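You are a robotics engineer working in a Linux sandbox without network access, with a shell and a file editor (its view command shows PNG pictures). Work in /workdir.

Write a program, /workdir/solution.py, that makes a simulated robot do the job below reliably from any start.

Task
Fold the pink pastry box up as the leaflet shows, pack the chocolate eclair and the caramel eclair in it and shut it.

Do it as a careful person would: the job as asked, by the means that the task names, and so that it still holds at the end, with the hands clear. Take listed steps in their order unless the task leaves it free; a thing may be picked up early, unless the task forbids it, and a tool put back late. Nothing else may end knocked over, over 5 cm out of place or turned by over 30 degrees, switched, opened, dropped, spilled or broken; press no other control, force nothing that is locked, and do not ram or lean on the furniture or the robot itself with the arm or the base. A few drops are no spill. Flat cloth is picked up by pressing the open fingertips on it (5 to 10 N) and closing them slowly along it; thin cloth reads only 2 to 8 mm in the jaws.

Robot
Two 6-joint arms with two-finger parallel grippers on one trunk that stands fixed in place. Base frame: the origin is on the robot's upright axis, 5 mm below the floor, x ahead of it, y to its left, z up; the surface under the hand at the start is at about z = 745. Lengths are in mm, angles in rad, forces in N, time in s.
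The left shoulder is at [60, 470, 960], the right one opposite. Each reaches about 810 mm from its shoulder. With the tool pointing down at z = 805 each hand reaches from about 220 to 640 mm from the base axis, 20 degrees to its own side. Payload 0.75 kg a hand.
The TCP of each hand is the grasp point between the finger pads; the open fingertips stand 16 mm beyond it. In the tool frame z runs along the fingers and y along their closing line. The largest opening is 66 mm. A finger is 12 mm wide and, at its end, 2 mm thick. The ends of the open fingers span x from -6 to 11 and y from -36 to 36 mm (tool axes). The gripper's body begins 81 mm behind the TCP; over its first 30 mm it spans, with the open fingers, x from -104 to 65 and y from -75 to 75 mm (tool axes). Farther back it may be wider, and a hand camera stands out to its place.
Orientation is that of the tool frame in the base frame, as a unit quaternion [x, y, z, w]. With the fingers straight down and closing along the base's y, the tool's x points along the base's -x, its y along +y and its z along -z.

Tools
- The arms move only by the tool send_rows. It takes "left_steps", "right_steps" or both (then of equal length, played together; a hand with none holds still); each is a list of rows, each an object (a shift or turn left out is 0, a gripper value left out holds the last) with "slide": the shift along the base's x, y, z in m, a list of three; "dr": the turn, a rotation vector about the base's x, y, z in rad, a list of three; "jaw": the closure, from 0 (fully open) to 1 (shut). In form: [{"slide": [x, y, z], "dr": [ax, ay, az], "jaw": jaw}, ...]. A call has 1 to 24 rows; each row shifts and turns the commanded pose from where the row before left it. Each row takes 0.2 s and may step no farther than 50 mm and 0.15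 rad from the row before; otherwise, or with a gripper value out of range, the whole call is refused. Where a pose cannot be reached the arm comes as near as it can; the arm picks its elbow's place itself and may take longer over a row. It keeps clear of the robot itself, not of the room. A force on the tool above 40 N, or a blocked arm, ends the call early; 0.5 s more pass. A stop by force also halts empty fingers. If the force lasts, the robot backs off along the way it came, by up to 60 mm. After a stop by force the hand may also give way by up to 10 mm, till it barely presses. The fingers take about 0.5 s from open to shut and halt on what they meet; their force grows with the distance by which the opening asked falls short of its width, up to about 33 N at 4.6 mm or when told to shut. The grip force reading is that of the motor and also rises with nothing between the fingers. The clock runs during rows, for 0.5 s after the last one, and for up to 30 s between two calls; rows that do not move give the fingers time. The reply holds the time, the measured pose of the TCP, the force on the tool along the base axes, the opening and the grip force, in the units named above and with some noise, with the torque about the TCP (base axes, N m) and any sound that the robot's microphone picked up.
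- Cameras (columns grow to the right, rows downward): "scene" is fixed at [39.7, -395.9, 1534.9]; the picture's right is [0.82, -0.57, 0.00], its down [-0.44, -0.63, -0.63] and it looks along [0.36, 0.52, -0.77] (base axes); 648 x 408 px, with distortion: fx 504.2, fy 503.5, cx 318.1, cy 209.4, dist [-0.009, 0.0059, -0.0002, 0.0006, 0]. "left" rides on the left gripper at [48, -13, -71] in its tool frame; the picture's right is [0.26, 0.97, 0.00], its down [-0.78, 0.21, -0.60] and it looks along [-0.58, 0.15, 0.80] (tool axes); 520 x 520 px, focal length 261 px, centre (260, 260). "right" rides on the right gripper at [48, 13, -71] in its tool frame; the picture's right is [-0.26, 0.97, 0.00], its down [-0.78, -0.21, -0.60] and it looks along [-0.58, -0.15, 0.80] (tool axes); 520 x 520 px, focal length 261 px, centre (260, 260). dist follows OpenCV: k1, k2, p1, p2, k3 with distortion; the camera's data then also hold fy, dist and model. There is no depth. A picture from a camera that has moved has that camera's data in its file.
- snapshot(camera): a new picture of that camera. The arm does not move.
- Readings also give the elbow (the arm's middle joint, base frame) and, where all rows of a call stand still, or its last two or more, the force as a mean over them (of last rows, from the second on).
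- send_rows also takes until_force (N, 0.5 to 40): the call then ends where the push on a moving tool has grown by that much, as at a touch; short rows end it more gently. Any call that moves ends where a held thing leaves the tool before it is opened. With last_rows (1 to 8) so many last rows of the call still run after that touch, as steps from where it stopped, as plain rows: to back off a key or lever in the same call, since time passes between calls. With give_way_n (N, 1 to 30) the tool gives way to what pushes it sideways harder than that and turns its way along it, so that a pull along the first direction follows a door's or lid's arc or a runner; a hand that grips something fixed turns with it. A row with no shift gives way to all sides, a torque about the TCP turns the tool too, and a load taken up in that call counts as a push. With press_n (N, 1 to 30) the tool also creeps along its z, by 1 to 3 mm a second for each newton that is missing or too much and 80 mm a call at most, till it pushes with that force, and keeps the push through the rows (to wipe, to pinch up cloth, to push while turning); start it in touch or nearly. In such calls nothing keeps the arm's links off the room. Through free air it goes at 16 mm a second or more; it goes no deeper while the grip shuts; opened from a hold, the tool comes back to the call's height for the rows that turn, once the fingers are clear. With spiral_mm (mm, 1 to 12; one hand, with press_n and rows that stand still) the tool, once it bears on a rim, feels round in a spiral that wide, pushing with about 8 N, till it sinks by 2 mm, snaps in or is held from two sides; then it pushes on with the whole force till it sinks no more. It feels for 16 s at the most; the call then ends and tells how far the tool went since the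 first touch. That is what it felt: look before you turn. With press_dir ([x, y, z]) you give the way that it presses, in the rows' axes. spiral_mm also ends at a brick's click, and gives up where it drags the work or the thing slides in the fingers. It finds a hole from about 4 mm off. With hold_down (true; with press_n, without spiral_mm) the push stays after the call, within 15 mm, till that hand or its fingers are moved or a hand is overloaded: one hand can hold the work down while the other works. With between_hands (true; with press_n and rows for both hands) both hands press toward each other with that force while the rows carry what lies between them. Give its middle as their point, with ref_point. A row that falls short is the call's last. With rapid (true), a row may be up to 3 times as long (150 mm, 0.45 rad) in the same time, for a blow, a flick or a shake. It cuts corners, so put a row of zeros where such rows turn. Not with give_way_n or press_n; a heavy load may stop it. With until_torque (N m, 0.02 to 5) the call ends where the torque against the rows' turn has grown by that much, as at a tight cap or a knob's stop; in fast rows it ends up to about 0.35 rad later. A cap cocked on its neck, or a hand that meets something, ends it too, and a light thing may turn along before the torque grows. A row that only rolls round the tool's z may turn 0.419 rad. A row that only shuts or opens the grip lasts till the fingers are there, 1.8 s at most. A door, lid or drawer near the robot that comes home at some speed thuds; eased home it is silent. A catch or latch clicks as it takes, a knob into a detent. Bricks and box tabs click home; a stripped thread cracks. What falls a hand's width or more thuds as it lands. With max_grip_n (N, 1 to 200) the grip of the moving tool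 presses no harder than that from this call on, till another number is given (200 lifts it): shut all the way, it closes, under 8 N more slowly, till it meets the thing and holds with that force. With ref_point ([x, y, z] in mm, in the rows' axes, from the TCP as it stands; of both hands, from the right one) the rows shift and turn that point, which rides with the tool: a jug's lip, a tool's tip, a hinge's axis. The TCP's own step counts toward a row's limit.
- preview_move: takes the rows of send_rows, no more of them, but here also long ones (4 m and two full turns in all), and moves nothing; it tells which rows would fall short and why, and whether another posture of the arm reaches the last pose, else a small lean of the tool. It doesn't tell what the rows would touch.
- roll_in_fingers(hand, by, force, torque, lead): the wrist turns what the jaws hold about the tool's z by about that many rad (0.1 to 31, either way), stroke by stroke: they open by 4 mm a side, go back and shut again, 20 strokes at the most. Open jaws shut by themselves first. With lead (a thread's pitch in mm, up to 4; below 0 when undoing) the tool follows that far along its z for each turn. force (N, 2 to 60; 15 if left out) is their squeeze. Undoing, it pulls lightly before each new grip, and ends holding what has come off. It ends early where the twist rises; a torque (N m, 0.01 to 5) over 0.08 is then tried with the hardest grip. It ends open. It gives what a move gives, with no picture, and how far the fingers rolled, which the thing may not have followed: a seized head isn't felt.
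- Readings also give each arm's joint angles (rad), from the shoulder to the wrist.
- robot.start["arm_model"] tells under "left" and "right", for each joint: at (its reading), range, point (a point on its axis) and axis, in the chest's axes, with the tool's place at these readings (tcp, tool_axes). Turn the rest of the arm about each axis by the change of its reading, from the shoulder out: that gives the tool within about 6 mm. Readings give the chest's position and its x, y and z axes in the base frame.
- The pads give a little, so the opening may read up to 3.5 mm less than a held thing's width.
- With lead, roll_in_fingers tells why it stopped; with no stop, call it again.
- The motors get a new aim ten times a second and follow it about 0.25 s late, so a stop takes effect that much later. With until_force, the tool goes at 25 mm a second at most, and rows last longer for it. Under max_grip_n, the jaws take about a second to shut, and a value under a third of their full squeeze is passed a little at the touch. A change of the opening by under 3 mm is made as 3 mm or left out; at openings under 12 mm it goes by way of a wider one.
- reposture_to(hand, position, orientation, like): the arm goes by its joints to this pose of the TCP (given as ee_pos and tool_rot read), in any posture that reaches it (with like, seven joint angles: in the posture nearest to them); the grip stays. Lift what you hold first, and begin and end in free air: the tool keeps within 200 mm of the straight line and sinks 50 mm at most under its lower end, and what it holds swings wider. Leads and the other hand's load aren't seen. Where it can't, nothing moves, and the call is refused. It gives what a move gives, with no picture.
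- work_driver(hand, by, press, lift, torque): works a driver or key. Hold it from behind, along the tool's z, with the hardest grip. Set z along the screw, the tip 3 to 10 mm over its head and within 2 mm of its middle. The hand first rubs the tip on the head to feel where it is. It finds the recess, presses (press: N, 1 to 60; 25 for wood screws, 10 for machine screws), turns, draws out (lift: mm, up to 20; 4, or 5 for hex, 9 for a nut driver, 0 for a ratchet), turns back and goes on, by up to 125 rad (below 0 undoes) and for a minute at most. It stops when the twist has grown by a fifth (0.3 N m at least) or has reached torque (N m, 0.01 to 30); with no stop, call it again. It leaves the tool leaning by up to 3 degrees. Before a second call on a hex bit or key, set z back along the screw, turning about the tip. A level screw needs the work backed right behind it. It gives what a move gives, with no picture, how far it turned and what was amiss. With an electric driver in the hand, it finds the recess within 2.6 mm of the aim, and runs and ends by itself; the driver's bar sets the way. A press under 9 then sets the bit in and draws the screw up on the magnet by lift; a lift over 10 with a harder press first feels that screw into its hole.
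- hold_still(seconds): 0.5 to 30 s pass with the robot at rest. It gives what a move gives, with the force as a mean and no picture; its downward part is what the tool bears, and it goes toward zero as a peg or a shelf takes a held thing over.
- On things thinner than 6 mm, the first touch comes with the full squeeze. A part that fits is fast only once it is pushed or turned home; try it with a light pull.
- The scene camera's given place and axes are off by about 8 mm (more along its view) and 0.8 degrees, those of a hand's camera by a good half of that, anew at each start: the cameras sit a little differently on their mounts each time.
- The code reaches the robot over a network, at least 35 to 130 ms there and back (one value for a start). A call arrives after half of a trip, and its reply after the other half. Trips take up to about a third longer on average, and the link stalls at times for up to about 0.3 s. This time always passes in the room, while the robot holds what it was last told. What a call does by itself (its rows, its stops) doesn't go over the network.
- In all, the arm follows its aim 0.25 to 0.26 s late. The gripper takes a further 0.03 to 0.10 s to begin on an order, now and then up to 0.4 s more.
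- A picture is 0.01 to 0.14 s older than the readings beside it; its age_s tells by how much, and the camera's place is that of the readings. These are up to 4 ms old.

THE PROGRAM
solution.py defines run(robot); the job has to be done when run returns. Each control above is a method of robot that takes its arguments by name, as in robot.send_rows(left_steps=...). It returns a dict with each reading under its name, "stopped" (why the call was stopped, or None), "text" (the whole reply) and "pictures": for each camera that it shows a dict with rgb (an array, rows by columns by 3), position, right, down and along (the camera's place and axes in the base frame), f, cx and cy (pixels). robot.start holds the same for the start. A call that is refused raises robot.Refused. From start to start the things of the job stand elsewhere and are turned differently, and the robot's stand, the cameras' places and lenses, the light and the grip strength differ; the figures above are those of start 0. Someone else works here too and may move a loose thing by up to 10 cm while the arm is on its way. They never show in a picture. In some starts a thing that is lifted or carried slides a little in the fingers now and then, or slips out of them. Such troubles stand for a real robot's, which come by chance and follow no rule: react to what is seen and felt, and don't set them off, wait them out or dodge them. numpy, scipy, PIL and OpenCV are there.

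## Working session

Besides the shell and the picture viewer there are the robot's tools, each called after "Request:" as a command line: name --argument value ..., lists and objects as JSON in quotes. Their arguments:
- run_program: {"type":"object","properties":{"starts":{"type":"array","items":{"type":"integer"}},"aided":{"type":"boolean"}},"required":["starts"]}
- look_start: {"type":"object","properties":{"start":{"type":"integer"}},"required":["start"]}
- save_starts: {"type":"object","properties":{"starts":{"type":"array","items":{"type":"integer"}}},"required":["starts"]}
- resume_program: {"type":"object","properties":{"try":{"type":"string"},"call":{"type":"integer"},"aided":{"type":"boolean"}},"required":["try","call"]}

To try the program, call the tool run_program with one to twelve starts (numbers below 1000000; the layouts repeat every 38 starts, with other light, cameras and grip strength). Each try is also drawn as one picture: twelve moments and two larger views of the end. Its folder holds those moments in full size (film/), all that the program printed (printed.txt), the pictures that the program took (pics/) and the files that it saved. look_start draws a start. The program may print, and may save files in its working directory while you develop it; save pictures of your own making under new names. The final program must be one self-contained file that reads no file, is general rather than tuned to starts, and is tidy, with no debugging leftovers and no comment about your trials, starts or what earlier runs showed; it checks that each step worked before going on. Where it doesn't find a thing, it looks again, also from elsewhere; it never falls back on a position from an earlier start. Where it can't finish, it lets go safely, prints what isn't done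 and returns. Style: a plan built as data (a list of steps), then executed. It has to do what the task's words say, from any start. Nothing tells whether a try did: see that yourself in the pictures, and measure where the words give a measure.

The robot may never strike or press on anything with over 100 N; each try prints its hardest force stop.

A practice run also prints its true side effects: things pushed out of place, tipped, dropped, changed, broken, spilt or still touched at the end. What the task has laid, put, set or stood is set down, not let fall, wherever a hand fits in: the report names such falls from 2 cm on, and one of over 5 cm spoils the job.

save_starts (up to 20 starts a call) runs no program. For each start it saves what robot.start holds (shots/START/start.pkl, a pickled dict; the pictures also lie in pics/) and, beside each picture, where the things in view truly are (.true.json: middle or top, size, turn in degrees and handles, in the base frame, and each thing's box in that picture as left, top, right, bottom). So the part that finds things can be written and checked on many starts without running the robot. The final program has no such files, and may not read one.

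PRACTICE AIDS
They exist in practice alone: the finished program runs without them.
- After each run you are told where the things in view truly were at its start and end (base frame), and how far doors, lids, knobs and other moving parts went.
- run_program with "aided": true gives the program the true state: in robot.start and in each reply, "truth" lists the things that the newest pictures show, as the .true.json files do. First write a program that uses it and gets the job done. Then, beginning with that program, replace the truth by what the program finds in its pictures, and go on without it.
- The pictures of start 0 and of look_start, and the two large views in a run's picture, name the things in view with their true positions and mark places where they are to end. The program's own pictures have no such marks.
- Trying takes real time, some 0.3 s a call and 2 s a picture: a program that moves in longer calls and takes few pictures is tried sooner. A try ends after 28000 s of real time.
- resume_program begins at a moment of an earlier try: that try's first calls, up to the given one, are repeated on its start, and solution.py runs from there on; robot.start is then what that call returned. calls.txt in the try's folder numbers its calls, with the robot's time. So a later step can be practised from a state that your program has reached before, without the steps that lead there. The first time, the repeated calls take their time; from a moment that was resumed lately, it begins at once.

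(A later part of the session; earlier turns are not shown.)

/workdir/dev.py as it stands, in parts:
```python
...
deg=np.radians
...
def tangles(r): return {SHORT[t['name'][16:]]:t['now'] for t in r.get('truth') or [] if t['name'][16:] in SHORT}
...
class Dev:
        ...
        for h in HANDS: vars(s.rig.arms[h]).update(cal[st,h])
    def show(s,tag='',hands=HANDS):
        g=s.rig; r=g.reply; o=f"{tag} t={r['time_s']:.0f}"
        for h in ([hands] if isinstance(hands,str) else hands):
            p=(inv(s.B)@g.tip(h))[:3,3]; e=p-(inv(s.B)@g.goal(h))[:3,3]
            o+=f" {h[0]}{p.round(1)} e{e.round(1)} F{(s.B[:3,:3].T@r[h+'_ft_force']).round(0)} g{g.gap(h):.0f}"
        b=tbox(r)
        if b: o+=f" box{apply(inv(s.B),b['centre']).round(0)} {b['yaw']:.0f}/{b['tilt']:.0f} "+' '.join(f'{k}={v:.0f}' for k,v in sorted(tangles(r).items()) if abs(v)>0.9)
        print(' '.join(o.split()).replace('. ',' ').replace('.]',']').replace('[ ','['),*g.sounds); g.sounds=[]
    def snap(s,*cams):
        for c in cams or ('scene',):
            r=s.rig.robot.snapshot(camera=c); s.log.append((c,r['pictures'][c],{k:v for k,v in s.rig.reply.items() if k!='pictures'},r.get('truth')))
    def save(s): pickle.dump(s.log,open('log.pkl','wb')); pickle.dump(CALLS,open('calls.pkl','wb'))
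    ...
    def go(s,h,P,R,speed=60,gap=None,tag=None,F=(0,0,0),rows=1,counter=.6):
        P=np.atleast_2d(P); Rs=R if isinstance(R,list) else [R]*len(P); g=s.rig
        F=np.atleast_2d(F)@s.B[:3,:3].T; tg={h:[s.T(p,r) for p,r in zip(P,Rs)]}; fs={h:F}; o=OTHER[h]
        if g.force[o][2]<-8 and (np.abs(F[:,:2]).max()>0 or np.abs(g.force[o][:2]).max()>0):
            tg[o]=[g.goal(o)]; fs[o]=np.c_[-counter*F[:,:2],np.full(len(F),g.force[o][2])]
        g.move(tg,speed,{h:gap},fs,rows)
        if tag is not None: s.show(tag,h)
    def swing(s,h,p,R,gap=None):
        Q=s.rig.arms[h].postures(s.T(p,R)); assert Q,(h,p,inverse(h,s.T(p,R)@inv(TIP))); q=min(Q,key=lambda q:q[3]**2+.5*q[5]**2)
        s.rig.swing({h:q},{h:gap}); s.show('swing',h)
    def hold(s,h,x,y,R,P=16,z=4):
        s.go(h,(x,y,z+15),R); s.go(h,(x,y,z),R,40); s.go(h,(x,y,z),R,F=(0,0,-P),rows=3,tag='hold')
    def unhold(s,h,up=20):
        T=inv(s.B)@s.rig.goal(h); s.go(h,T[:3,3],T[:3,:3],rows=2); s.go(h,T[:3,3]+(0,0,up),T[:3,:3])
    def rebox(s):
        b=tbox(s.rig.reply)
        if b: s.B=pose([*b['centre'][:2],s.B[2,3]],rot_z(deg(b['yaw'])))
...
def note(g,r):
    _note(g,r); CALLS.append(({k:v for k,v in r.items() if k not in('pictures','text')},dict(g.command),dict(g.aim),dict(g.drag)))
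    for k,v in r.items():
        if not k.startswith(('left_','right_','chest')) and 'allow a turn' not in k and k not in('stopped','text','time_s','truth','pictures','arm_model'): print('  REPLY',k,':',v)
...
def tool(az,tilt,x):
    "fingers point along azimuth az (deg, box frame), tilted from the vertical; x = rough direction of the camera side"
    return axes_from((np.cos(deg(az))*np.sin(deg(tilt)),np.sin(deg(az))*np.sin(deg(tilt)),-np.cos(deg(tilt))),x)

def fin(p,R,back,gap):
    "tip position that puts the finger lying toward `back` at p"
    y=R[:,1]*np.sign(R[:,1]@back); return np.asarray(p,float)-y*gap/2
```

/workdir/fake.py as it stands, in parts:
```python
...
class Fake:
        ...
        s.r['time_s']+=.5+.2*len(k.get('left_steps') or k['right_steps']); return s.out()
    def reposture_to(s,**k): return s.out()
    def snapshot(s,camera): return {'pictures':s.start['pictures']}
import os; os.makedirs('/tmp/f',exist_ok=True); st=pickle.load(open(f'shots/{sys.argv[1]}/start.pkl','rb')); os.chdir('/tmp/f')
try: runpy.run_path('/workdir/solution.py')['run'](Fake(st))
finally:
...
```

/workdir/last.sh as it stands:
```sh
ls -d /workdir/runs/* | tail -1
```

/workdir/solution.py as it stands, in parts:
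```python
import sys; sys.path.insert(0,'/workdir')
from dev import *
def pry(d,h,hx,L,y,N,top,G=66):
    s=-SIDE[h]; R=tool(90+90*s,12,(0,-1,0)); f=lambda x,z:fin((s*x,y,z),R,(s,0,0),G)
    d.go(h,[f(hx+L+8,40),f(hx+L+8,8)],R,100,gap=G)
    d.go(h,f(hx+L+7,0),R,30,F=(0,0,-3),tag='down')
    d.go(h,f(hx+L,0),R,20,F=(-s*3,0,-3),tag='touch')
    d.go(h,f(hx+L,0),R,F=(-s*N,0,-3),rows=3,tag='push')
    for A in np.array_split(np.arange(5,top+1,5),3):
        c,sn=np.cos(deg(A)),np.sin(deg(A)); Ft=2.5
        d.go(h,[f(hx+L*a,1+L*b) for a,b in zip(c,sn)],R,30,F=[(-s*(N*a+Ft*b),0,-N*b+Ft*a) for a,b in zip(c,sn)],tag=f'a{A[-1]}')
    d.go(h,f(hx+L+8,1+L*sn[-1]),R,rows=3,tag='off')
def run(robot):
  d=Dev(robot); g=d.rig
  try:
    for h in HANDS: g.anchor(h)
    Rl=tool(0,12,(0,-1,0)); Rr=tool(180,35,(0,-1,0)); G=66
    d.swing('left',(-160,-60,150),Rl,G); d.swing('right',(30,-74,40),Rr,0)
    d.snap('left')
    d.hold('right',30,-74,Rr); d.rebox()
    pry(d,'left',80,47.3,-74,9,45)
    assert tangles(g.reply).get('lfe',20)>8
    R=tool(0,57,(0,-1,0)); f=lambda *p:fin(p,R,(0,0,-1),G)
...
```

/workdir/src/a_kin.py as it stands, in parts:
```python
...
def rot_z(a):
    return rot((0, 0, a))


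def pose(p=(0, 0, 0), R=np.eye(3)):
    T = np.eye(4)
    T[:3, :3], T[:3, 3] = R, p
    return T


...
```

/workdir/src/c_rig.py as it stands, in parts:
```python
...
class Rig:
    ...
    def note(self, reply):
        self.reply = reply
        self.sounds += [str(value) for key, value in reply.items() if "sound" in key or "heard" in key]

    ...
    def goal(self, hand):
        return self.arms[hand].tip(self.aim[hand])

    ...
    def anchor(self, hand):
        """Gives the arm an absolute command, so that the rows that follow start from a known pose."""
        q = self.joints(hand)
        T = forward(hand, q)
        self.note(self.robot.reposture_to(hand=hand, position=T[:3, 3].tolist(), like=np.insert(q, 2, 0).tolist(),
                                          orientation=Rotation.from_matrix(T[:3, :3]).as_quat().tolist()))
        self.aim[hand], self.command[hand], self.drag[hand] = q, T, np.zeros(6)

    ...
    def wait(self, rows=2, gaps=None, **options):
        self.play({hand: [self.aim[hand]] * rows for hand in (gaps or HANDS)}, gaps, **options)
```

Request:
run_program --starts '[36]' --aided true

```text
start 36: the program ran to its end; ended at 56 s after 42 calls; force stops 0; side effects: pastry box is still touched; pastry box left front ear is still touched; picture: runs/015_start36/film.png
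truly, at the start (base frame, mm): pink pastry box middle [356.0, 6.0, 735.0], turned -98.0 degrees; chocolate eclair middle [464.0, -342.0, 750.0], turned 168.0 degrees; pink pastry box inside top [360.0, 6.0, 736.0], turned -98.0 degrees; caramel eclair middle [477.0, -267.0, 750.0], turned 172.0 degrees; pink pastry box front wall middle [278.0, 16.0, 735.0], turned to 0.0 degrees (shut 90.0, open 0.0); pink pastry box back wall middle [435.0, -4.0, 735.0], turned to -0.0 degrees (shut 90.0, open 0.0); pink pastry box left outer wall middle [371.0, 116.0, 735.0], turned to -0.0 degrees (shut 90.0, open 0.0); pink pastry box left front ear middle [293.0, 118.0, 735.0], turned to -0.0 degrees (shut 90.0, open 0.0); pink pastry box left back ear middle [447.0, 97.0, 735.0], turned to 0.0 degrees (shut 90.0, open 0.0); pink pastry box right outer wall middle [341.0, -104.0, 735.0], turned to -0.0 degrees (shut 90.0, open 0.0); pink pastry box left wall top middle [375.0, 147.0, 735.0], turned to -0.0 degrees (shut 90.0, open 0.0); pink pastry box right front ear middle [266.0, -85.0, 735.0], turned to -0.0 degrees (shut 90.0, open 0.0); pink pastry box right back ear middle [420.0, -106.0, 735.0], turned to 0.0 degrees (shut 90.0, open 0.0); pink pastry box right wall top middle [337.0, -135.0, 735.0], turned to -0.0 degrees (shut 90.0, open 0.0); pink pastry box left inner wall middle [379.0, 176.0, 735.0], turned to -0.0 degrees (shut 90.0, open 0.0); pink pastry box lid middle [511.0, -15.0, 735.0], turned to -0.0 degrees (shut 90.0, open 0.0)
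truly, at the end (base frame, mm): pink pastry box middle [362.0, 4.0, 735.0], turned -99.0 degrees; chocolate eclair middle [464.0, -342.0, 750.0], turned 168.0 degrees; pink pastry box inside top [366.0, 4.0, 736.0], turned -99.0 degrees; caramel eclair middle [477.0, -267.0, 750.0], turned 172.0 degrees; pink pastry box left front ear middle [325.0, 111.0, 763.0], turned to 25.7 degrees (shut 90.0, open 0.0); pink pastry box back wall middle [440.0, -7.0, 735.0], turned to 0.0 degrees (shut 90.0, open 0.0); pink pastry box front wall middle [301.0, 14.0, 760.0], turned to 67.3 degrees (shut 90.0, open 0.0); pink pastry box left outer wall middle [379.0, 114.0, 735.0], turned to 0.0 degrees (shut 90.0, open 0.0); pink pastry box left back ear middle [454.0, 94.0, 735.0], turned to 0.0 degrees (shut 90.0, open 0.0); pink pastry box left wall top middle [383.0, 145.0, 735.0], turned to 1.3 degrees (shut 90.0, open 0.0); pink pastry box right outer wall middle [345.0, -105.0, 735.0], turned to 0.5 degrees (shut 90.0, open 0.0); pink pastry box right back ear middle [423.0, -108.0, 735.0], turned to 0.4 degrees (shut 90.0, open 0.0); pink pastry box lid middle [517.0, -19.0, 735.0], turned to -0.0 degrees (shut 90.0, open 0.0); pink pastry box left inner wall middle [388.0, 174.0, 735.0], turned to -0.0 degrees (shut 90.0, open 0.0); pink pastry box right front ear middle [286.0, -87.0, 759.0], turned to 0.0 degrees (shut 90.0, open 0.0); pink pastry box left lid wing middle [531.0, 72.0, 735.0], turned to 0.0 degrees (shut 90.0, open 0.0)
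truly, parts that move: pink pastry box front wall turns from 90 (shut) to 0 (open) degrees: 0 at the start, 0 to 99.5 on the way, 67.3 at the end; pink pastry box back wall turns from 90 (shut) to 0 (open) degrees: -0 at the start, -0 to 0.6 on the way, 0 at the end; pink pastry box left outer wall turns from 90 (shut) to 0 (open) degrees: -0 at the start, -1.6 to -0 on the way, 0 at the end; pink pastry box left front ear turns from 90 (shut) to 0 (open) degrees: -0 at the start, -0 to 46.5 on the way, 25.7 at the end; pink pastry box left back ear turns from 90 (shut) to 0 (open) degrees: 0 at the start, 0 to 0 on the way, 0 at the end; pink pastry box right outer wall turns from 90 (shut) to 0 (open) degrees: -0 at the start, -0 to 0.5 on the way, 0.5 at the end; pink pastry box left wall top turns from 90 (shut) to 0 (open) degrees: -0 at the start, -0 to 1.8 on the way, 1.3 at the end; pink pastry box right front ear turns from 90 (shut) to 0 (open) degrees: -0 at the start, -0 to -0 on the way, 0 at the end
```

```bash
cd /workdir && cat $(./last.sh)/out.txt | tail -n +3
```

```text
hold t=11 r[30.3 -73.3 4.2] e[0.3 0.7 0.2] F[-5 1 14] g0 box[-1 1 2] -98/0
down t=14 l[-103.8 -75.3 7.7] e[-1.8 -1.3 0.9] F[-9 -7 12] g66 box[0 0 2] -98/0
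touch t=15 l[-101 -73.9 7.4] e[-6 0.1 0.6] F[-15 -6 14] g66 box[0 0 2] -98/0
push t=17 l[-93.8 -75.9 8.7] e[1.2 -1.9 1.8] F[-9 -1 -2] g66 box[0 0 2] -98/0
a15 t=18 l[-92.7 -75.6 19.5] e[0.7 -1.6 -0.6] F[-9 -1 -4] g66 box[0 0 2] -98/0 lfe=13
a30 t=19 l[-88.5 -76 31.7] e[0.2 -2 0.2] F[-9 -1 -1] g66 box[0 0 2] -98/0 lfe=29
a45 t=20 l[-79.5 -75.6 43 ] e[1.7 -1.6 1.7] F[-8 -1 2] g66 box[0 0 2] -98/0 lfe=46
off t=22 l[-102.6 -75.1 42.6] e[0.4 -1.1 1.2] F[5 4 -3] g66 box[1 -1 2] -98/0 lfe=19
hold t=30 r[-28 19 3.7] e[2 -1 -0.3] F[1 0 19] g0 box[1 0 2] -98/0 lfe=19
low t=31 l[-118.3 -96.4 30.7] e[-1.3 -1.4 0 ] F[-2 -3 4] g66 box[0 0 2] -98/0 lfe=19
under t=33 l[-75.4 -96.5 30.1] e[-1.3 -1.5 -0.6] F[-3 -3 4] g66 box[0 0 2] -98/0 lfe=22
in t=34 l[-60.8 -95.4 33.2] e[-3.8 -0.4 -1.5] F[-6 -1 -6] g66 box[1 0 2] -97/0 F=6 lfe=34
a20 t=35 l[-59.1 -94 39.2] e[-5 3.4 -4.4] F[-2 4 -13] g66 box[1 1 2] -97/0 F=15 lfe=35
a40 t=36 l[-59.6 -89.3 51.6] e[-5.6 0.8 -4.6] F[-3 -3 -12] g66 box[1 1 2] -97/1 F=33 lfe=37
a60 t=37 l[-59.3 -77.5 61.3] e[-5.3 1.5 -4.2] F[-5 -4 -8] g66 box[1 1 2] -97/0 F=58 lfe=36
a80 t=38 l[-58.6 -63.2 66.8] e[-4.6 2.1 -3.8] F[-4 -8 -0] g66 box[1 1 2] -97/0 F=83 lfe=30
a90 t=40 l[-58.6 -57.2 66.9] e[-4.6 0.8 -4.3] F[-4 -9 0] g66 box[1 1 2] -97/0 F=92 lfe=28
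a60 t=41 l[-57 -72.7 68.9] e[-3 6.3 3.4] F[0 2 -7] g66 box[1 1 2] -97/0 F=72 lfe=31
a100 t=43 l[-56.5 -54.6 69 ] e[-2.5 -3.9 -1.5] F[-9 -16 10] g66 box[1 1 2] -97/0 F=96 lfe=26
a70 t=44 l[-55.2 -73 67.5] e[-1.2 -0.6 -1.2] F[-0 2 -3] g66 box[1 1 2] -96/0 F=74 lfe=27
a110 t=46 l[-57 -48.6 66.1] e[-2.9 -5 -2.5] F[-9 -18 10] g66 box[1 5 2] -99/0 F=96 lfe=28
a70 t=47 l[-55.5 -74 66.8] e[-1.5 -1.6 -1.9] F[1 4 -5] g66 box[1 5 2] -99/0 F=65 lfe=26
a120 t=49 l[-55.2 -46.7 65.1] e[-1.1 -9.7 -0.5] F[-15 -25 18] g65 box[0 5 2] -99/0 F=100 lfe=24 lo=-2 lt=2
a70 t=51 l[-55.5 -72.4 67.8] e[-1.5 -0.1 -0.9] F[2 3 -5] g66 box[1 5 2] -99/0 F=67 lfe=26 lt=1
t=55 l[-55.5 -72.5 68 ] e[-1.5 -0.2 -0.7] F[1 4 -5] g66 r[-28.3 23.6 3.6] e[2.7 3.7 -0.4] F[9 -3 20] g0 box[1 5 2] -99/0 F=67 lfe=26 lt=1
```

```bash
cd /workdir && tail -5 runs/015_start36/calls.txt && python3 - <<'E'
t=open('/workdir/dev.py').read()
t=t.replace("dict(g.drag)))","dict(g.drag),dict(g.force)))")
t=t.replace('''    def show(s''','''    def resume(s,run):
        g=s.rig; C=pickle.load(open(f'/workdir/runs/{run}/calls.pkl','rb')); c=min(C,key=lambda c:abs(c[0]['time_s']-g.reply.get('time_s',1e9)))
        g.reply=c[0]; g.command,g.aim,g.drag=map(dict,c[1:4])
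        if len(c)>4: g.force=dict(c[4])
        if hasattr(g.robot,'T'): g.robot.T=dict(g.command); g.robot.q=dict(g.aim)
        s.rebox()
    def show(s''',1)
open('/workdir/dev.py','w').write(t)
t=open('/workdir/fake.py').read()
t=t.replace("os.chdir(","st['time_s']=float(sys.argv[2]) if len(sys.argv)>2 else 0.; os.chdir(")
open('/workdir/fake.py','w').write(t)
t=open('/workdir/solution.py').read()
t=t[:t.index('def run')]
open('/workdir/prims.py','w').write(t)
open('/workdir/solution.py','w').write('''import sys; sys.path.insert(0,'/workdir')
from prims import *
def run(robot):
  d=Dev(robot,36); g=d.rig
  try:
    for h in HANDS: g.anchor(h)
    Rl=tool(0,12,(0,-1,0)); Rr=tool(180,35,(0,-1,0)); G=66
    d.swing('left',(-160,-60,150),Rl,G); d.swing('right',(70,-74,40),Rr,0)
    d.snap('left')
    d.hold('right',70,-74,Rr); d.rebox()
    pry(d,'left',80,47.3,-74,9,45)
    G=20; f=lambda x,z:fin((-x,-74,z),Rl,(-1,0,0),G)
    d.go('left',[f(135,30),f(135,3)],Rl,gap=G)
    def at(a,r=30): return f(80+r*np.cos(deg(a))+1.5*np.sin(deg(a)),1.5+r*np.sin(deg(a))-1.5*np.cos(deg(a)))
    d.go('left',[f(124,5),f(118,15),f(108,24)],Rl,30,tag='under')
    for top,w in((75,0),(90,0),(90,100),(110,0),(130,0),(150,0),(175,0)):
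        d.go('left',[at(a) for a in np.linspace(60,top,6)],Rl,30,tag=f'top{top}')
        if w: g.wait(w); d.show('waited','left')
        d.go('left',[at(a) for a in np.linspace(top,60,6)]+[f(130,26)],Rl,30,tag=f'back')
    g.wait(100); d.show(); d.snap('left','scene')
  finally: d.save()
''')
E
python3 fake.py 36
```

```text
38 49.0 s send_rows
39 50.8 s send_rows
40 55.4 s send_rows
41 55.4 s snapshot
42 55.5 s snapshot

last: t=104 l[-120.2 -74 28.2] e[-0 -0 0.1] F[0 1 0] g20 r[81.2 -78.8 -13.8] e[11.2 -4.8 -17.8] F[-0 0 0] 
```

```bash
cd /workdir && sed -i 's/G=20; f=/G=60; f=/' solution.py && python3 fake.py 36
```

```text
last: t=104 l[-100.7 -74 32.3] e[-0 -0 0.1] F[0 1 0] g60 r[81.2 -78.8 -13.8] e[11.2 -4.8 -17.8] F[-0 0 0] 
```

Request:
run_program --starts '[36]' --aided true

```text
start 36: the program ran to its end; ended at 110 s after 44 calls; force stops 0; side effects: pastry box front is still touched; picture: runs/016_start36/film.png
truly, at the start (base frame, mm): pink pastry box middle [356.0, 6.0, 735.0], turned -98.0 degrees; chocolate eclair middle [464.0, -342.0, 750.0], turned 168.0 degrees; pink pastry box inside top [360.0, 6.0, 736.0], turned -98.0 degrees; caramel eclair middle [477.0, -267.0, 750.0], turned 172.0 degrees; pink pastry box front wall middle [278.0, 16.0, 735.0], turned to 0.0 degrees (shut 90.0, open 0.0); pink pastry box back wall middle [435.0, -4.0, 735.0], turned to -0.0 degrees (shut 90.0, open 0.0); pink pastry box left outer wall middle [371.0, 116.0, 735.0], turned to -0.0 degrees (shut 90.0, open 0.0); pink pastry box left front ear middle [293.0, 118.0, 735.0], turned to -0.0 degrees (shut 90.0, open 0.0); pink pastry box left back ear middle [447.0, 97.0, 735.0], turned to 0.0 degrees (shut 90.0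, open 0.0); pink pastry box right outer wall middle [341.0, -104.0, 735.0], turned to -0.0 degrees (shut 90.0, open 0.0); pink pastry box left wall top middle [375.0, 147.0, 735.0], turned to -0.0 degrees (shut 90.0, open 0.0); pink pastry box right front ear middle [266.0, -85.0, 735.0], turned to -0.0 degrees (shut 90.0, open 0.0); pink pastry box right back ear middle [420.0, -106.0, 735.0], turned to 0.0 degrees (shut 90.0, open 0.0); pink pastry box right wall top middle [337.0, -135.0, 735.0], turned to -0.0 degrees (shut 90.0, open 0.0); pink pastry box left inner wall middle [379.0, 176.0, 735.0], turned to -0.0 degrees (shut 90.0, open 0.0); pink pastry box lid middle [511.0, -15.0, 735.0], turned to -0.0 degrees (shut 90.0, open 0.0)
truly, at the end (base frame, mm): pink pastry box middle [358.0, 6.0, 735.0], turned -98.0 degrees; chocolate eclair middle [464.0, -342.0, 750.0], turned 168.0 degrees; pink pastry box inside top [361.0, 6.0, 736.0], turned -98.0 degrees; caramel eclair middle [477.0, -267.0, 750.0], turned 172.0 degrees; pink pastry box right front ear middle [266.0, -84.0, 735.0], turned to 0.0 degrees (shut 90.0, open 0.0); pink pastry box left front ear middle [292.0, 97.0, 757.0], turned to 88.2 degrees (shut 90.0, open 0.0); pink pastry box right outer wall middle [342.0, -103.0, 735.0], turned to 0.0 degrees (shut 90.0, open 0.0); pink pastry box front wall middle [280.0, 18.0, 735.0], turned to -0.0 degrees (shut 90.0, open 0.0); pink pastry box left outer wall middle [373.0, 116.0, 735.0], turned to -0.0 degrees (shut 90.0, open 0.0); pink pastry box right wall top middle [337.0, -134.0, 735.0], turned to -0.0 degrees (shut 90.0, open 0.0); pink pastry box left wall top middle [378.0, 147.0, 735.0], turned to -0.0 degrees (shut 90.0, open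 0.0); pink pastry box left inner wall middle [382.0, 176.0, 735.0], turned to -0.0 degrees (shut 90.0, open 0.0); pink pastry box right inner wall middle [333.0, -164.0, 735.0], turned to -0.0 degrees (shut 90.0, open 0.0); pink pastry box right back ear middle [420.0, -106.0, 735.0], turned to 0.0 degrees (shut 90.0, open 0.0); pink pastry box left back ear middle [449.0, 97.0, 735.0], turned to 0.0 degrees (shut 90.0, open 0.0); pink pastry box back wall middle [436.0, -5.0, 735.0], turned to -0.0 degrees (shut 90.0, open 0.0)
truly, parts that move: pink pastry box front wall turns from 90 (shut) to 0 (open) degrees: 0 at the start, 0 to 0 on the way, -0 at the end; pink pastry box back wall turns from 90 (shut) to 0 (open) degrees: -0 at the start, -0 to -0 on the way, -0 at the end; pink pastry box left outer wall turns from 90 (shut) to 0 (open) degrees: -0 at the start, -0 to -0 on the way, -0 at the end; pink pastry box left front ear turns from 90 (shut) to 0 (open) degrees: -0 at the start, -0 to 172 on the way, 88.2 at the end; pink pastry box left back ear turns from 90 (shut) to 0 (open) degrees: 0 at the start, 0 to 0 on the way, 0 at the end; pink pastry box right outer wall turns from 90 (shut) to 0 (open) degrees: -0 at the start, -0 to -0 on the way, 0 at the end; pink pastry box left wall top turns from 90 (shut) to 0 (open) degrees: -0 at the start, -0 to -0 on the way, -0 at the end; pink pastry box right front ear turns from 90 (shut) to 0 (open) degrees: -0 at the start, -0 to -0 on the way, 0 at the end
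```

```bash
cd /workdir && cat $(./last.sh)/out.txt | tail -n +7
```

```text
a15 t=18 l[-93 -75.1 20.1] e[0.4 -1.1 0 ] F[-9 0 -3] g66 box[-0 1 2] -98/0 lfe=14
a30 t=19 l[-88.3 -75.2 32.2] e[0.4 -1.2 0.7] F[-9 -0 -1] g66 box[-0 1 2] -98/0 lfe=29
a45 t=20 l[-79.5 -75.3 43.3] e[1.6 -1.3 2 ] F[-8 -1 2] g66 box[-0 1 2] -98/0 lfe=47
off t=22 l[-102.9 -74.5 42.3] e[0.1 -0.5 1 ] F[5 5 -3] g66 box[-0 1 2] -98/0 lfe=19
under t=25 l[-81.2 -74.2 29.8] e[-2.5 -0.2 -0.5] F[-1 1 -3] g60 box[-0 1 2] -98/0 lfe=45
top75 t=26 l[-62.6 -74 35.3] e[-2.7 0 -1 ] F[-6 -4 2] g60 box[-0 1 2] -98/0 lfe=70
back t=28 l[-101 -74.3 33.4] e[-0.3 -0.3 1.1] F[4 4 -2] g60 box[-0 1 2] -98/0 lfe=33
top90 t=30 l[-55.3 -73.5 36.8] e[-3.2 0.5 -1 ] F[-6 -4 2] g60 box[-0 1 2] -98/0 lfe=82
back t=33 l[-100.7 -74.5 33.4] e[-0 -0.5 1.1] F[4 4 -3] g60 box[-0 1 2] -98/0 lfe=39
top90 t=35 l[-54.8 -73.8 36.7] e[-2.7 0.2 -1.1] F[-5 -4 2] g60 box[1 1 2] -98/0 lfe=83
waited t=58 l[-54.4 -73.8 36.8] e[-2.3 0.2 -1 ] F[-6 -3 1] g60 box[1 1 2] -98/0 lfe=84
back t=61 l[-100.3 -74.2 33.3] e[0.3 -0.2 1 ] F[4 4 -4] g60 box[1 1 2] -98/0 lfe=48
top110 t=63 l[-43.2 -73.8 36.6] e[-1.4 0.2 0.2] F[-6 -5 2] g60 box[1 1 2] -98/0 lfe=106
back t=66 l[-100.9 -74.6 33.5] e[-0.3 -0.6 1.2] F[4 3 -2] g60 box[1 1 2] -98/0 lfe=53
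top130 t=69 l[-34 -74.1 31.7] e[-1.4 -0.1 0.1] F[-5 -4 2] g60 box[1 1 2] -98/0 lfe=127
back t=72 l[-99.8 -73.8 33.1] e[0.9 0.2 0.9] F[4 5 -3] g60 box[1 1 2] -98/0 lfe=64
top150 t=75 l[-25.9 -74 24 ] e[-0.5 -0 -0 ] F[-6 -4 3] g60 box[1 1 2] -98/0 lfe=150
back t=79 l[-99.7 -74.5 33.1] e[0.9 -0.5 0.8] F[4 4 -3] g60 box[1 1 2] -98/0 lfe=76
top175 t=82 l[-20.5 -73.8 13.9] e[0.4 0.2 2 ] F[-5 -3 4] g60 box[1 1 2] -98/0 lfe=172
back t=86 l[-99.2 -75.2 33.4] e[1.4 -1.2 1.1] F[5 4 -3] g60 box[1 1 2] -98/0 lfe=88
t=109 l[-99.4 -75.2 33.5] e[1.2 -1.2 1.2] F[5 4 -2] g60 r[71.5 -72.7 4.2] e[-0.1 1.4 0.2] F[-2 2 20] g0 box[1 1 2] -98/0 lfe=88
```

```bash
cd /workdir && sed -n 14,24p runs/016_start36/calls.txt | tr '\n' ';' && cat > solution.py <<'E'
import sys; sys.path.insert(0,'/workdir')
from prims import *
def run(robot):
  d=Dev(robot,36); g=d.rig
  try:
    d.resume('016_start36')
    Rl=tool(0,12,(0,-1,0))
    G=60; f=lambda x,z:fin((-x,-74,z),Rl,(-1,0,0),G)
    def at(a,r=30): return f(80+r*np.cos(deg(a))+1.5*np.sin(deg(a)),1.5+r*np.sin(deg(a))-1.5*np.cos(deg(a)))
    for top,w in((100,0),(100,0),(100,0),(100,5),(100,10),(100,20),(100,30),(100,60),(100,120),(130,0),(130,10),(130,20)):
        d.go('left',[at(a) for a in np.linspace(60,top,6)],Rl,60)
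        while w>0: g.note(robot.hold_still(seconds=min(w,30))); w-=30
        a=tangles(g.reply).get('lfe')
        d.go('left',[at(a) for a in np.linspace(top,60,6)]+[f(115,26)],Rl,60); print(g.reply['time_s'],a,tangles(g.reply).get('lfe'))
    for i in range(3): g.note(robot.hold_still(seconds=30)); print(tangles(g.reply).get('lfe'))
  finally: d.save()
E
sed -i 's/    def reposture_to(s,\*\*k): return s.out()/&\n    def hold_still(s,seconds): s.r["time_s"]+=seconds; return s.out()/' fake.py; python3 fake.py 36 25
```

```text
14 19.2 s send_rows;15 20.4 s send_rows;16 21.6 s send_rows;17 22.8 s send_rows;18 24.8 s send_rows;19 26.1 s send_rows;20 28.1 s send_rows;21 30.5 s send_rows;22 32.9 s send_rows;23 35.3 s send_rows;24 40.8 s send_rows;
last: None
```

Request:
resume_program --try "016_start36" --call 18 --aided true

```text
start 36: the program ran to its end; ended at 432 s after 39 calls; force stops 0; side effects: pastry box front is still touched; picture: runs/017_start36/film.png
truly, at the start (base frame, mm): pink pastry box middle [356.0, 6.0, 735.0], turned -98.0 degrees; chocolate eclair middle [464.0, -342.0, 750.0], turned 168.0 degrees; pink pastry box inside top [360.0, 6.0, 736.0], turned -98.0 degrees; caramel eclair middle [477.0, -267.0, 750.0], turned 172.0 degrees; pink pastry box front wall middle [278.0, 16.0, 735.0], turned to 0.0 degrees (shut 90.0, open 0.0); pink pastry box back wall middle [435.0, -4.0, 735.0], turned to -0.0 degrees (shut 90.0, open 0.0); pink pastry box left outer wall middle [371.0, 116.0, 735.0], turned to -0.0 degrees (shut 90.0, open 0.0); pink pastry box left front ear middle [293.0, 118.0, 735.0], turned to -0.0 degrees (shut 90.0, open 0.0); pink pastry box left back ear middle [447.0, 97.0, 735.0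], turned to 0.0 degrees (shut 90.0, open 0.0); pink pastry box right outer wall middle [341.0, -104.0, 735.0], turned to -0.0 degrees (shut 90.0, open 0.0); pink pastry box left wall top middle [375.0, 147.0, 735.0], turned to -0.0 degrees (shut 90.0, open 0.0); pink pastry box right front ear middle [266.0, -85.0, 735.0], turned to -0.0 degrees (shut 90.0, open 0.0); pink pastry box right back ear middle [420.0, -106.0, 735.0], turned to 0.0 degrees (shut 90.0, open 0.0); pink pastry box right wall top middle [337.0, -135.0, 735.0], turned to -0.0 degrees (shut 90.0, open 0.0); pink pastry box left inner wall middle [379.0, 176.0, 735.0], turned to -0.0 degrees (shut 90.0, open 0.0); pink pastry box lid middle [511.0, -15.0, 735.0], turned to -0.0 degrees (shut 90.0, open 0.0)
truly, at the end (base frame, mm): pink pastry box middle [357.0, 6.0, 735.0], turned -98.0 degrees; chocolate eclair middle [464.0, -342.0, 750.0], turned 168.0 degrees; pink pastry box inside top [361.0, 6.0, 736.0], turned -98.0 degrees; caramel eclair middle [477.0, -267.0, 750.0], turned 172.0 degrees; pink pastry box left front ear middle [293.0, 102.0, 756.0], turned to 74.2 degrees (shut 90.0, open 0.0); pink pastry box right front ear middle [266.0, -84.0, 735.0], turned to 0.0 degrees (shut 90.0, open 0.0); pink pastry box right outer wall middle [341.0, -104.0, 735.0], turned to 0.0 degrees (shut 90.0, open 0.0); pink pastry box front wall middle [280.0, 17.0, 735.0], turned to -0.0 degrees (shut 90.0, open 0.0); pink pastry box left outer wall middle [373.0, 116.0, 735.0], turned to -0.0 degrees (shut 90.0, open 0.0); pink pastry box right wall top middle [337.0, -134.0, 735.0], turned to -0.0 degrees (shut 90.0, open 0.0); pink pastry box left wall top middle [378.0, 147.0, 735.0],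 turned to -0.0 degrees (shut 90.0, open 0.0); pink pastry box right inner wall middle [333.0, -164.0, 735.0], turned to -0.0 degrees (shut 90.0, open 0.0); pink pastry box left inner wall middle [382.0, 176.0, 735.0], turned to 0.0 degrees (shut 90.0, open 0.0); pink pastry box right back ear middle [419.0, -106.0, 735.0], turned to 0.0 degrees (shut 90.0, open 0.0); pink pastry box left back ear middle [449.0, 96.0, 735.0], turned to -0.0 degrees (shut 90.0, open 0.0); pink pastry box back wall middle [436.0, -5.0, 735.0], turned to -0.0 degrees (shut 90.0, open 0.0)
truly, parts that move: pink pastry box front wall turns from 90 (shut) to 0 (open) degrees: 0 at the start, 0 to 0 on the way, -0 at the end; pink pastry box back wall turns from 90 (shut) to 0 (open) degrees: -0 at the start, -0 to -0 on the way, -0 at the end; pink pastry box left outer wall turns from 90 (shut) to 0 (open) degrees: -0 at the start, -0 to -0 on the way, -0 at the end; pink pastry box left front ear turns from 90 (shut) to 0 (open) degrees: -0 at the start, -0 to 125.7 on the way, 74.2 at the end; pink pastry box left back ear turns from 90 (shut) to 0 (open) degrees: 0 at the start, 0 to 0 on the way, -0 at the end; pink pastry box right outer wall turns from 90 (shut) to 0 (open) degrees: -0 at the start, -0 to -0 on the way, 0 at the end; pink pastry box left wall top turns from 90 (shut) to 0 (open) degrees: -0 at the start, -0 to -0 on the way, -0 at the end; pink pastry box right front ear turns from 90 (shut) to 0 (open) degrees: -0 at the start, -0 to -0 on the way, 0 at the end
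```

```bash
cd /workdir; cat $(./last.sh)/out.txt | grep -v REPLY
```

```text
27.3 92.0 44.4
30.1 94.1 46.7
32.9 93.4 48.1
41.2 93.5 53.1
54.5 93.7 54.0
77.8 92.6 54.0
111.1 95.1 55.4
175.0 94.5 55.4
300.0 94.3 55.4
303.2 122.8 60.9
316.9 125.7 74.2
340.7 123.9 74.2
74.2
74.2
74.2
```

```bash
cd /workdir
cat > prims.py <<'E'
import sys; sys.path.insert(0,'/workdir')
from dev import *
Z=vec(0,0,1)
def pry(d,h,c,o,L,N,top,G=66,Ft=2.5,xd=(0,-1,0),side=0,tilt=12):
    "c: point on crease, o: outward direction"
    o=vec(*o,0); c=vec(*c,0); R=tool(np.degrees(np.arctan2(-o[1],-o[0])),tilt,xd); f=lambda r,z:fin(c+o*r+Z*z,R,o,G); side=np.zeros(3)+side
    d.go(h,[f(L+8,40),f(L+8,8)],R,100,gap=G)
    d.go(h,f(L+7,0),R,30,F=(0,0,-2))
    d.go(h,f(L,0),R,20,F=-3*o-2*Z)
    d.go(h,f(L,0),R,F=-N*o-3.5*Z+side,rows=3,tag='push')
    for A in np.array_split(np.arange(5,top+1,5),2):
        rad=[o*np.cos(a)+Z*np.sin(a) for a in deg(A)]; tan=[Z*np.cos(a)-o*np.sin(a) for a in deg(A)]
        d.go(h,[f(0,1)+L*r for r in rad],R,30,F=[-N*r+Ft*t+side for r,t in zip(rad,tan)],tag=f'a{A[-1]}')
    d.go(h,f(L+8,1+L*rad[-1][2]),R,rows=3,tag='off')
def slide(d,h,x,y,yaw,at=(-40,0),P=12):
    R=tool(0,10,(-1,0,0)); d.swing(h,(*at,40),R,66); d.snap(h); d.hold(h,*at,R,P)
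    d.B=pose((x,y,d.B[2,3]),rot_z(deg(yaw))); d.go(h,(*at,4),R,50,F=(0,0,-P),tag='slid'); d.unhold(h,40); d.show('',h); d.rebox()
E
cat > solution.py <<'E'
import sys; sys.path.insert(0,'/workdir')
from prims import *
def run(robot):
  d=Dev(robot); g=d.rig; L,Rt='left','right'
  try:
    for h in HANDS: g.anchor(h)
    d.swing(Rt,(200,0,150),tool(160,35,(0,-1,0)),0)
    slide(d,L,380,50,{36:-90,4:-80,7:-100}[d.st])
    d.swing(L,(-140,160,60),tool(0,12,(0,-1,0)),66)
    Rr=tool(150,42,(1,-1,0)); d.swing(Rt,(45,155,50),Rr,0); d.hold(Rt,45,155,Rr,z=6); d.rebox(); d.snap(L)
    pry(d,L,(-71.9,165),(-1,0),45.8,10,45,Ft=3)
    G=50; R0=tool(0,57,(0,-1,0)); f=lambda p,R:np.array(p)+R[:,1]*np.sign(R0[2,1])*G/2
    d.go(L,f((-140,165,20),R0),R0,100,gap=G)
    d.unhold(Rt); Rr=tool(140,50,(1,-1,0)); d.hold(Rt,65,-22,Rr,z=7); d.rebox()
    d.go(L,f((-128,165,3),R0),R0); d.go(L,f((-85,165,3),R0),R0,tag='under')
    d.go(L,f((-62,165,10),R0),R0,30,F=(1,0,1),tag='in')
    for A in np.array_split(np.arange(10,141,10),5):
        Rs=[rot((deg(np.interp(a,[0,90,140],[0,75,100])),0,0))@tool(0,np.interp(a,[0,60],[57,88]),(0,-1,0)) for a in A]
        d.go(L,[f((-55,51.5+115*np.cos(a)+3*np.sin(a),1.5+115*np.sin(a)-3*np.cos(a)),R) for a,R in zip(deg(A),Rs)],Rs,50,F=[(0,-2*np.sin(a),2*np.cos(a)) for a in deg(A)],tag=f'b{A[-1]}')
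    g.wait(40); d.show('held'); d.snap('scene')
    for A in np.array_split(np.arange(130,60,-10),2):
        Rs=[rot((deg(np.interp(a,[0,90,140],[0,75,100])),0,0))@tool(0,np.interp(a,[0,60],[57,88]),(0,-1,0)) for a in A]
        d.go(L,[f((-55,51.5+115*np.cos(a)+3*np.sin(a),1.5+115*np.sin(a)-3*np.cos(a)),R) for a,R in zip(deg(A),Rs)],Rs,50,tag=f'b{A[-1]}')
    T=inv(d.B)@g.goal(L); d.go(L,T[:3,3]+(-90,0,0),T[:3,:3],tag='out'); d.snap('scene')
  finally: d.save()
E
for s in 36 4 7; do python3 fake.py $s; done
```

```text
last: out t=66 l[-144.1 72.3 121.7] e[-0 -0.1 0 ] F[0 1 0] g50

last: out t=67 l[-144.1 72.3 121.7] e[0 -0 0.1] F[-3 -2 -1] g50

last: out t=67 l[-144.1 72.3 121.7] e[0 -0.1 0 ] F[1 0 0] g50
```

Request:
run_program --starts '[36,4,7]' --aided true

```text
start 36: the program ran to its end; ended at 73 s after 45 calls; force stops 0; side effects: pastry box is still touched; picture: runs/018_start36/film.png
truly, at the start (base frame, mm): pink pastry box middle [356.0, 6.0, 735.0], turned -98.0 degrees; chocolate eclair middle [464.0, -342.0, 750.0], turned 168.0 degrees; pink pastry box inside top [360.0, 6.0, 736.0], turned -98.0 degrees; caramel eclair middle [477.0, -267.0, 750.0], turned 172.0 degrees; pink pastry box front wall middle [278.0, 16.0, 735.0], turned to 0.0 degrees (shut 90.0, open 0.0); pink pastry box back wall middle [435.0, -4.0, 735.0], turned to -0.0 degrees (shut 90.0, open 0.0); pink pastry box left outer wall middle [371.0, 116.0, 735.0], turned to -0.0 degrees (shut 90.0, open 0.0); pink pastry box left front ear middle [293.0, 118.0, 735.0], turned to -0.0 degrees (shut 90.0, open 0.0); pink pastry box left back ear middle [447.0, 97.0, 735.0], turned to 0.0 degrees (shut 90.0, open 0.0); pink pastry box right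 outer wall middle [341.0, -104.0, 735.0], turned to -0.0 degrees (shut 90.0, open 0.0); pink pastry box left wall top middle [375.0, 147.0, 735.0], turned to -0.0 degrees (shut 90.0, open 0.0); pink pastry box right front ear middle [266.0, -85.0, 735.0], turned to -0.0 degrees (shut 90.0, open 0.0); pink pastry box right back ear middle [420.0, -106.0, 735.0], turned to 0.0 degrees (shut 90.0, open 0.0); pink pastry box right wall top middle [337.0, -135.0, 735.0], turned to -0.0 degrees (shut 90.0, open 0.0); pink pastry box left inner wall middle [379.0, 176.0, 735.0], turned to -0.0 degrees (shut 90.0, open 0.0); pink pastry box lid middle [511.0, -15.0, 735.0], turned to -0.0 degrees (shut 90.0, open 0.0)
truly, at the end (base frame, mm): pink pastry box middle [371.0, 37.0, 735.0], turned -96.0 degrees; chocolate eclair middle [464.0, -342.0, 750.0], turned 168.0 degrees; pink pastry box inside top [374.0, 37.0, 736.0], turned -96.0 degrees; caramel eclair middle [477.0, -267.0, 750.0], turned 172.0 degrees; pink pastry box right outer wall middle [359.0, -73.0, 735.0], turned to 0.1 degrees (shut 90.0, open 0.0); pink pastry box right front ear middle [283.0, -57.0, 735.0], turned to 1.4 degrees (shut 90.0, open 0.0); pink pastry box left lid wing middle [443.0, 120.0, 840.0], turned to 20.8 degrees (shut 90.0, open 0.0); pink pastry box right wall top middle [356.0, -104.0, 735.0], turned to -0.0 degrees (shut 90.0, open 0.0); pink pastry box right back ear middle [417.0, -71.0, 760.0], turned to -1.2 degrees (shut 90.0, open 0.0); pink pastry box front wall middle [292.0, 45.0, 735.0], turned to 0.0 degrees (shut 90.0, open 0.0); pink pastry box right inner wall middle [353.0, -134.0, 735.0], turned to -0.0 degrees (shut 90.0, open 0.0); pink pastry box back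 wall middle [427.0, 31.0, 762.0], turned to 78.8 degrees (shut 90.0, open 0.0); pink pastry box left back ear middle [438.0, 133.0, 760.0], turned to -1.2 degrees (shut 90.0, open 0.0); pink pastry box right lid wing middle [432.0, -62.0, 838.0], turned to -1.2 degrees (shut 90.0, open 0.0); pink pastry box left inner wall middle [388.0, 208.0, 735.0], turned to -0.0 degrees (shut 90.0, open 0.0); pink pastry box left wall top middle [385.0, 178.0, 735.0], turned to -0.0 degrees (shut 90.0, open 0.0)
truly, parts that move: pink pastry box front wall turns from 90 (shut) to 0 (open) degrees: 0 at the start, 0 to 0 on the way, 0 at the end; pink pastry box back wall turns from 90 (shut) to 0 (open) degrees: -0 at the start, -0 to 136.2 on the way, 78.8 at the end; pink pastry box left outer wall turns from 90 (shut) to 0 (open) degrees: -0 at the start, -0 to -0 on the way, 0 at the end; pink pastry box left front ear turns from 90 (shut) to 0 (open) degrees: -0 at the start, -0 to -0 on the way, 0 at the end; pink pastry box left back ear turns from 90 (shut) to 0 (open) degrees: 0 at the start, -1.2 to 0 on the way, -1.2 at the end; pink pastry box right outer wall turns from 90 (shut) to 0 (open) degrees: -0 at the start, -0 to 1.4 on the way, 0.1 at the end; pink pastry box left wall top turns from 90 (shut) to 0 (open) degrees: -0 at the start, -0 to -0 on the way, -0 at the end; pink pastry box right front ear turns from 90 (shut) to 0 (open) degrees: -0 at the start, -0 to 1.4 on the way, 1.4 at the end

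start 4: the program ran to its end; ended at 72 s after 45 calls; force stops 0; side effects: pastry box is still touched; picture: runs/018_start4/film.png
truly, at the start (base frame, mm): pink pastry box middle [327.0, -14.0, 733.0], turned -89.0 degrees; chocolate eclair middle [484.0, -293.0, 748.0], turned -145.0 degrees; pink pastry box inside top [331.0, -14.0, 735.0], turned -89.0 degrees; caramel eclair middle [437.0, -232.0, 748.0], turned -141.0 degrees; white eclair tray middle [460.0, -262.0, 736.0], turned 127.0 degrees; pink pastry box front wall middle [248.0, -15.0, 733.0], turned to 0.0 degrees (shut 90.0, open 0.0); pink pastry box left front ear middle [248.0, 88.0, 733.0], turned to -0.0 degrees (shut 90.0, open 0.0); pink pastry box left outer wall middle [325.0, 97.0, 733.0], turned to -0.0 degrees (shut 90.0, open 0.0); pink pastry box right inner wall middle [329.0, -185.0, 733.0], turned to -0.0 degrees (shut 90.0, open 0.0); pink pastry box back wall middle [406.0, -13.0, 733.0], turned to -0.0 degrees (shut 90.0, open 0.0); pink pastry box left wall top middle [325.0, 128.0, 733.0], turned to -0.0 degrees (shut 90.0, open 0.0); pink pastry box right front ear middle [250.0, -117.0, 733.0], turned to -0.0 degrees (shut 90.0, open 0.0); pink pastry box right wall top middle [328.0, -155.0, 733.0], turned to -0.0 degrees (shut 90.0, open 0.0); pink pastry box right outer wall middle [328.0, -125.0, 733.0], turned to -0.0 degrees (shut 90.0, open 0.0); pink pastry box left back ear middle [403.0, 90.0, 733.0], turned to 0.0 degrees (shut 90.0, open 0.0); pink pastry box left inner wall middle [325.0, 158.0, 733.0], turned to -0.0 degrees (shut 90.0, open 0.0)
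truly, at the end (base frame, mm): pink pastry box middle [355.0, 26.0, 733.0], turned -92.0 degrees; chocolate eclair middle [484.0, -293.0, 748.0], turned -145.0 degrees; pink pastry box inside top [359.0, 26.0, 735.0], turned -92.0 degrees; caramel eclair middle [437.0, -232.0, 748.0], turned -141.0 degrees; pink pastry box right outer wall middle [350.0, -84.0, 733.0], turned to 0.1 degrees (shut 90.0, open 0.0); pink pastry box right front ear middle [273.0, -73.0, 734.0], turned to 0.8 degrees (shut 90.0, open 0.0); pink pastry box left lid wing middle [423.0, 115.0, 838.0], turned to 16.8 degrees (shut 90.0, open 0.0); pink pastry box right wall top middle [349.0, -115.0, 733.0], turned to 0.0 degrees (shut 90.0, open 0.0); pink pastry box right back ear middle [407.0, -78.0, 759.0], turned to -1.2 degrees (shut 90.0, open 0.0); pink pastry box front wall middle [276.0, 30.0, 733.0], turned to 0.1 degrees (shut 90.0, open 0.0); pink pastry box right inner wall middle [348.0, -145.0, 733.0], turned to -0.0 degrees (shut 90.0, open 0.0); pink pastry box back wall middle [411.0, 24.0, 760.0], turned to 79.3 degrees (shut 90.0, open 0.0); pink pastry box left back ear middle [416.0, 126.0, 759.0], turned to -1.2 degrees (shut 90.0, open 0.0); pink pastry box right lid wing middle [421.0, -68.0, 837.0], turned to -0.2 degrees (shut 90.0, open 0.0); pink pastry box left inner wall middle [362.0, 198.0, 733.0], turned to -0.0 degrees (shut 90.0, open 0.0); pink pastry box left wall top middle [360.0, 168.0, 733.0], turned to -0.0 degrees (shut 90.0, open 0.0)
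truly, parts that move: pink pastry box front wall turns from 90 (shut) to 0 (open) degrees: 0 at the start, 0 to 0.1 on the way, 0.1 at the end; pink pastry box left front ear turns from 90 (shut) to 0 (open) degrees: -0 at the start, -0 to -0 on the way, 0 at the end; pink pastry box left outer wall turns from 90 (shut) to 0 (open) degrees: -0 at the start, -0 to -0 on the way, 0 at the end; pink pastry box right inner wall turns from 90 (shut) to 0 (open) degrees: -0 at the start, -0 to -0 on the way, -0 at the end; pink pastry box back wall turns from 90 (shut) to 0 (open) degrees: -0 at the start, -0 to 136.9 on the way, 79.3 at the end; pink pastry box left wall top turns from 90 (shut) to 0 (open) degrees: -0 at the start, -0 to -0 on the way, -0 at the end; pink pastry box right front ear turns from 90 (shut) to 0 (open) degrees: -0 at the start, -0 to 0.8 on the way, 0.8 at the end; pink pastry box right wall top turns from 90 (shut) to 0 (open) degrees: -0 at the start, -0 to -0 on the way, 0 at the end

start 7: the program ran to its end; ended at 73 s after 45 calls; force stops 0; side effects: pastry box is still touched; picture: runs/018_start7/film.png
truly, at the start (base frame, mm): pink pastry box middle [315.0, -3.0, 733.0], turned -94.0 degrees; chocolate eclair middle [449.0, -349.0, 749.0], turned 171.0 degrees; pink pastry box inside top [319.0, -3.0, 735.0], turned -94.0 degrees; caramel eclair middle [458.0, -273.0, 749.0], turned 175.0 degrees; white eclair tray middle [454.0, -311.0, 736.0], turned 83.0 degrees; pink pastry box right inner wall middle [303.0, -174.0, 733.0], turned to -0.0 degrees (shut 90.0, open 0.0); pink pastry box right wall top middle [305.0, -145.0, 733.0], turned to -0.0 degrees (shut 90.0, open 0.0); pink pastry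 box right back ear middle [385.0, -111.0, 733.0], turned to 0.0 degrees (shut 90.0, open 0.0); pink pastry box front wall middle [237.0, 3.0, 733.0], turned to 0.0 degrees (shut 90.0, open 0.0); pink pastry box right outer wall middle [307.0, -114.0, 733.0], turned to -0.0 degrees (shut 90.0, open 0.0); pink pastry box left outer wall middle [324.0, 108.0, 733.0], turned to -0.0 degrees (shut 90.0, open 0.0); pink pastry box right lid wing middle [465.0, -106.0, 733.0], turned to 0.0 degrees (shut 90.0, open 0.0); pink pastry box left front ear middle [246.0, 105.0, 733.0], turned to -0.0 degrees (shut 90.0, open 0.0); pink pastry box back wall middle [394.0, -9.0, 733.0], turned to -0.0 degrees (shut 90.0, open 0.0); pink pastry box right front ear middle [231.0, -99.0, 733.0], turned to -0.0 degrees (shut 90.0, open 0.0); pink pastry box left wall top middle [326.0, 138.0, 733.0], turned to -0.0 degrees (shut 90.0, open 0.0)
truly, at the end (base frame, mm): pink pastry box middle [369.0, 35.0, 733.0], turned -102.0 degrees; chocolate eclair middle [449.0, -349.0, 749.0], turned 171.0 degrees; pink pastry box inside top [373.0, 34.0, 735.0], turned -102.0 degrees; caramel eclair middle [458.0, -273.0, 749.0], turned 175.0 degrees; pink pastry box right outer wall middle [346.0, -73.0, 734.0], turned to 0.1 degrees (shut 90.0, open 0.0); pink pastry box right front ear middle [272.0, -49.0, 734.0], turned to 0.8 degrees (shut 90.0, open 0.0); pink pastry box left lid wing middle [449.0, 111.0, 839.0], turned to 20.7 degrees (shut 90.0, open 0.0); pink pastry box right wall top middle [340.0, -104.0, 734.0], turned to -0.0 degrees (shut 90.0, open 0.0); pink pastry box front wall middle [292.0, 51.0, 734.0], turned to 0.1 degrees (shut 90.0, open 0.0); pink pastry box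 right back ear middle [404.0, -76.0, 759.0], turned to -1.2 degrees (shut 90.0, open 0.0); pink pastry box right inner wall middle [334.0, -133.0, 734.0], turned to -0.0 degrees (shut 90.0, open 0.0); pink pastry box back wall middle [425.0, 24.0, 761.0], turned to 79.3 degrees (shut 90.0, open 0.0); pink pastry box left back ear middle [446.0, 124.0, 759.0], turned to -1.2 degrees (shut 90.0, open 0.0); pink pastry box right lid wing middle [421.0, -69.0, 837.0], turned to -6.2 degrees (shut 90.0, open 0.0); pink pastry box left inner wall middle [404.0, 203.0, 734.0], turned to -0.0 degrees (shut 90.0, open 0.0); pink pastry box left wall top middle [398.0, 174.0, 734.0], turned to -0.0 degrees (shut 90.0, open 0.0)
truly, parts that move: pink pastry box right inner wall turns from 90 (shut) to 0 (open) degrees: -0 at the start, -0 to -0 on the way, -0 at the end; pink pastry box right wall top turns from 90 (shut) to 0 (open) degrees: -0 at the start, -0 to -0 on the way, -0 at the end; pink pastry box right back ear turns from 90 (shut) to 0 (open) degrees: 0 at the start, -4.7 to 0.1 on the way, -1.2 at the end; pink pastry box front wall turns from 90 (shut) to 0 (open) degrees: 0 at the start, 0 to 0.1 on the way, 0.1 at the end; pink pastry box right outer wall turns from 90 (shut) to 0 (open) degrees: -0 at the start, -0 to 0.9 on the way, 0.1 at the end; pink pastry box left outer wall turns from 90 (shut) to 0 (open) degrees: -0 at the start, -0 to -0 on the way, 0 at the end; pink pastry box right lid wing turns from 90 (shut) to 0 (open) degrees: 0 at the start, -17.2 to 0.1 on the way, -6.2 at the end; pink pastry box left front ear turns from 90 (shut) to 0 (open) degrees: -0 at the start, -0 to -0 on the way, 0 at the end
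```

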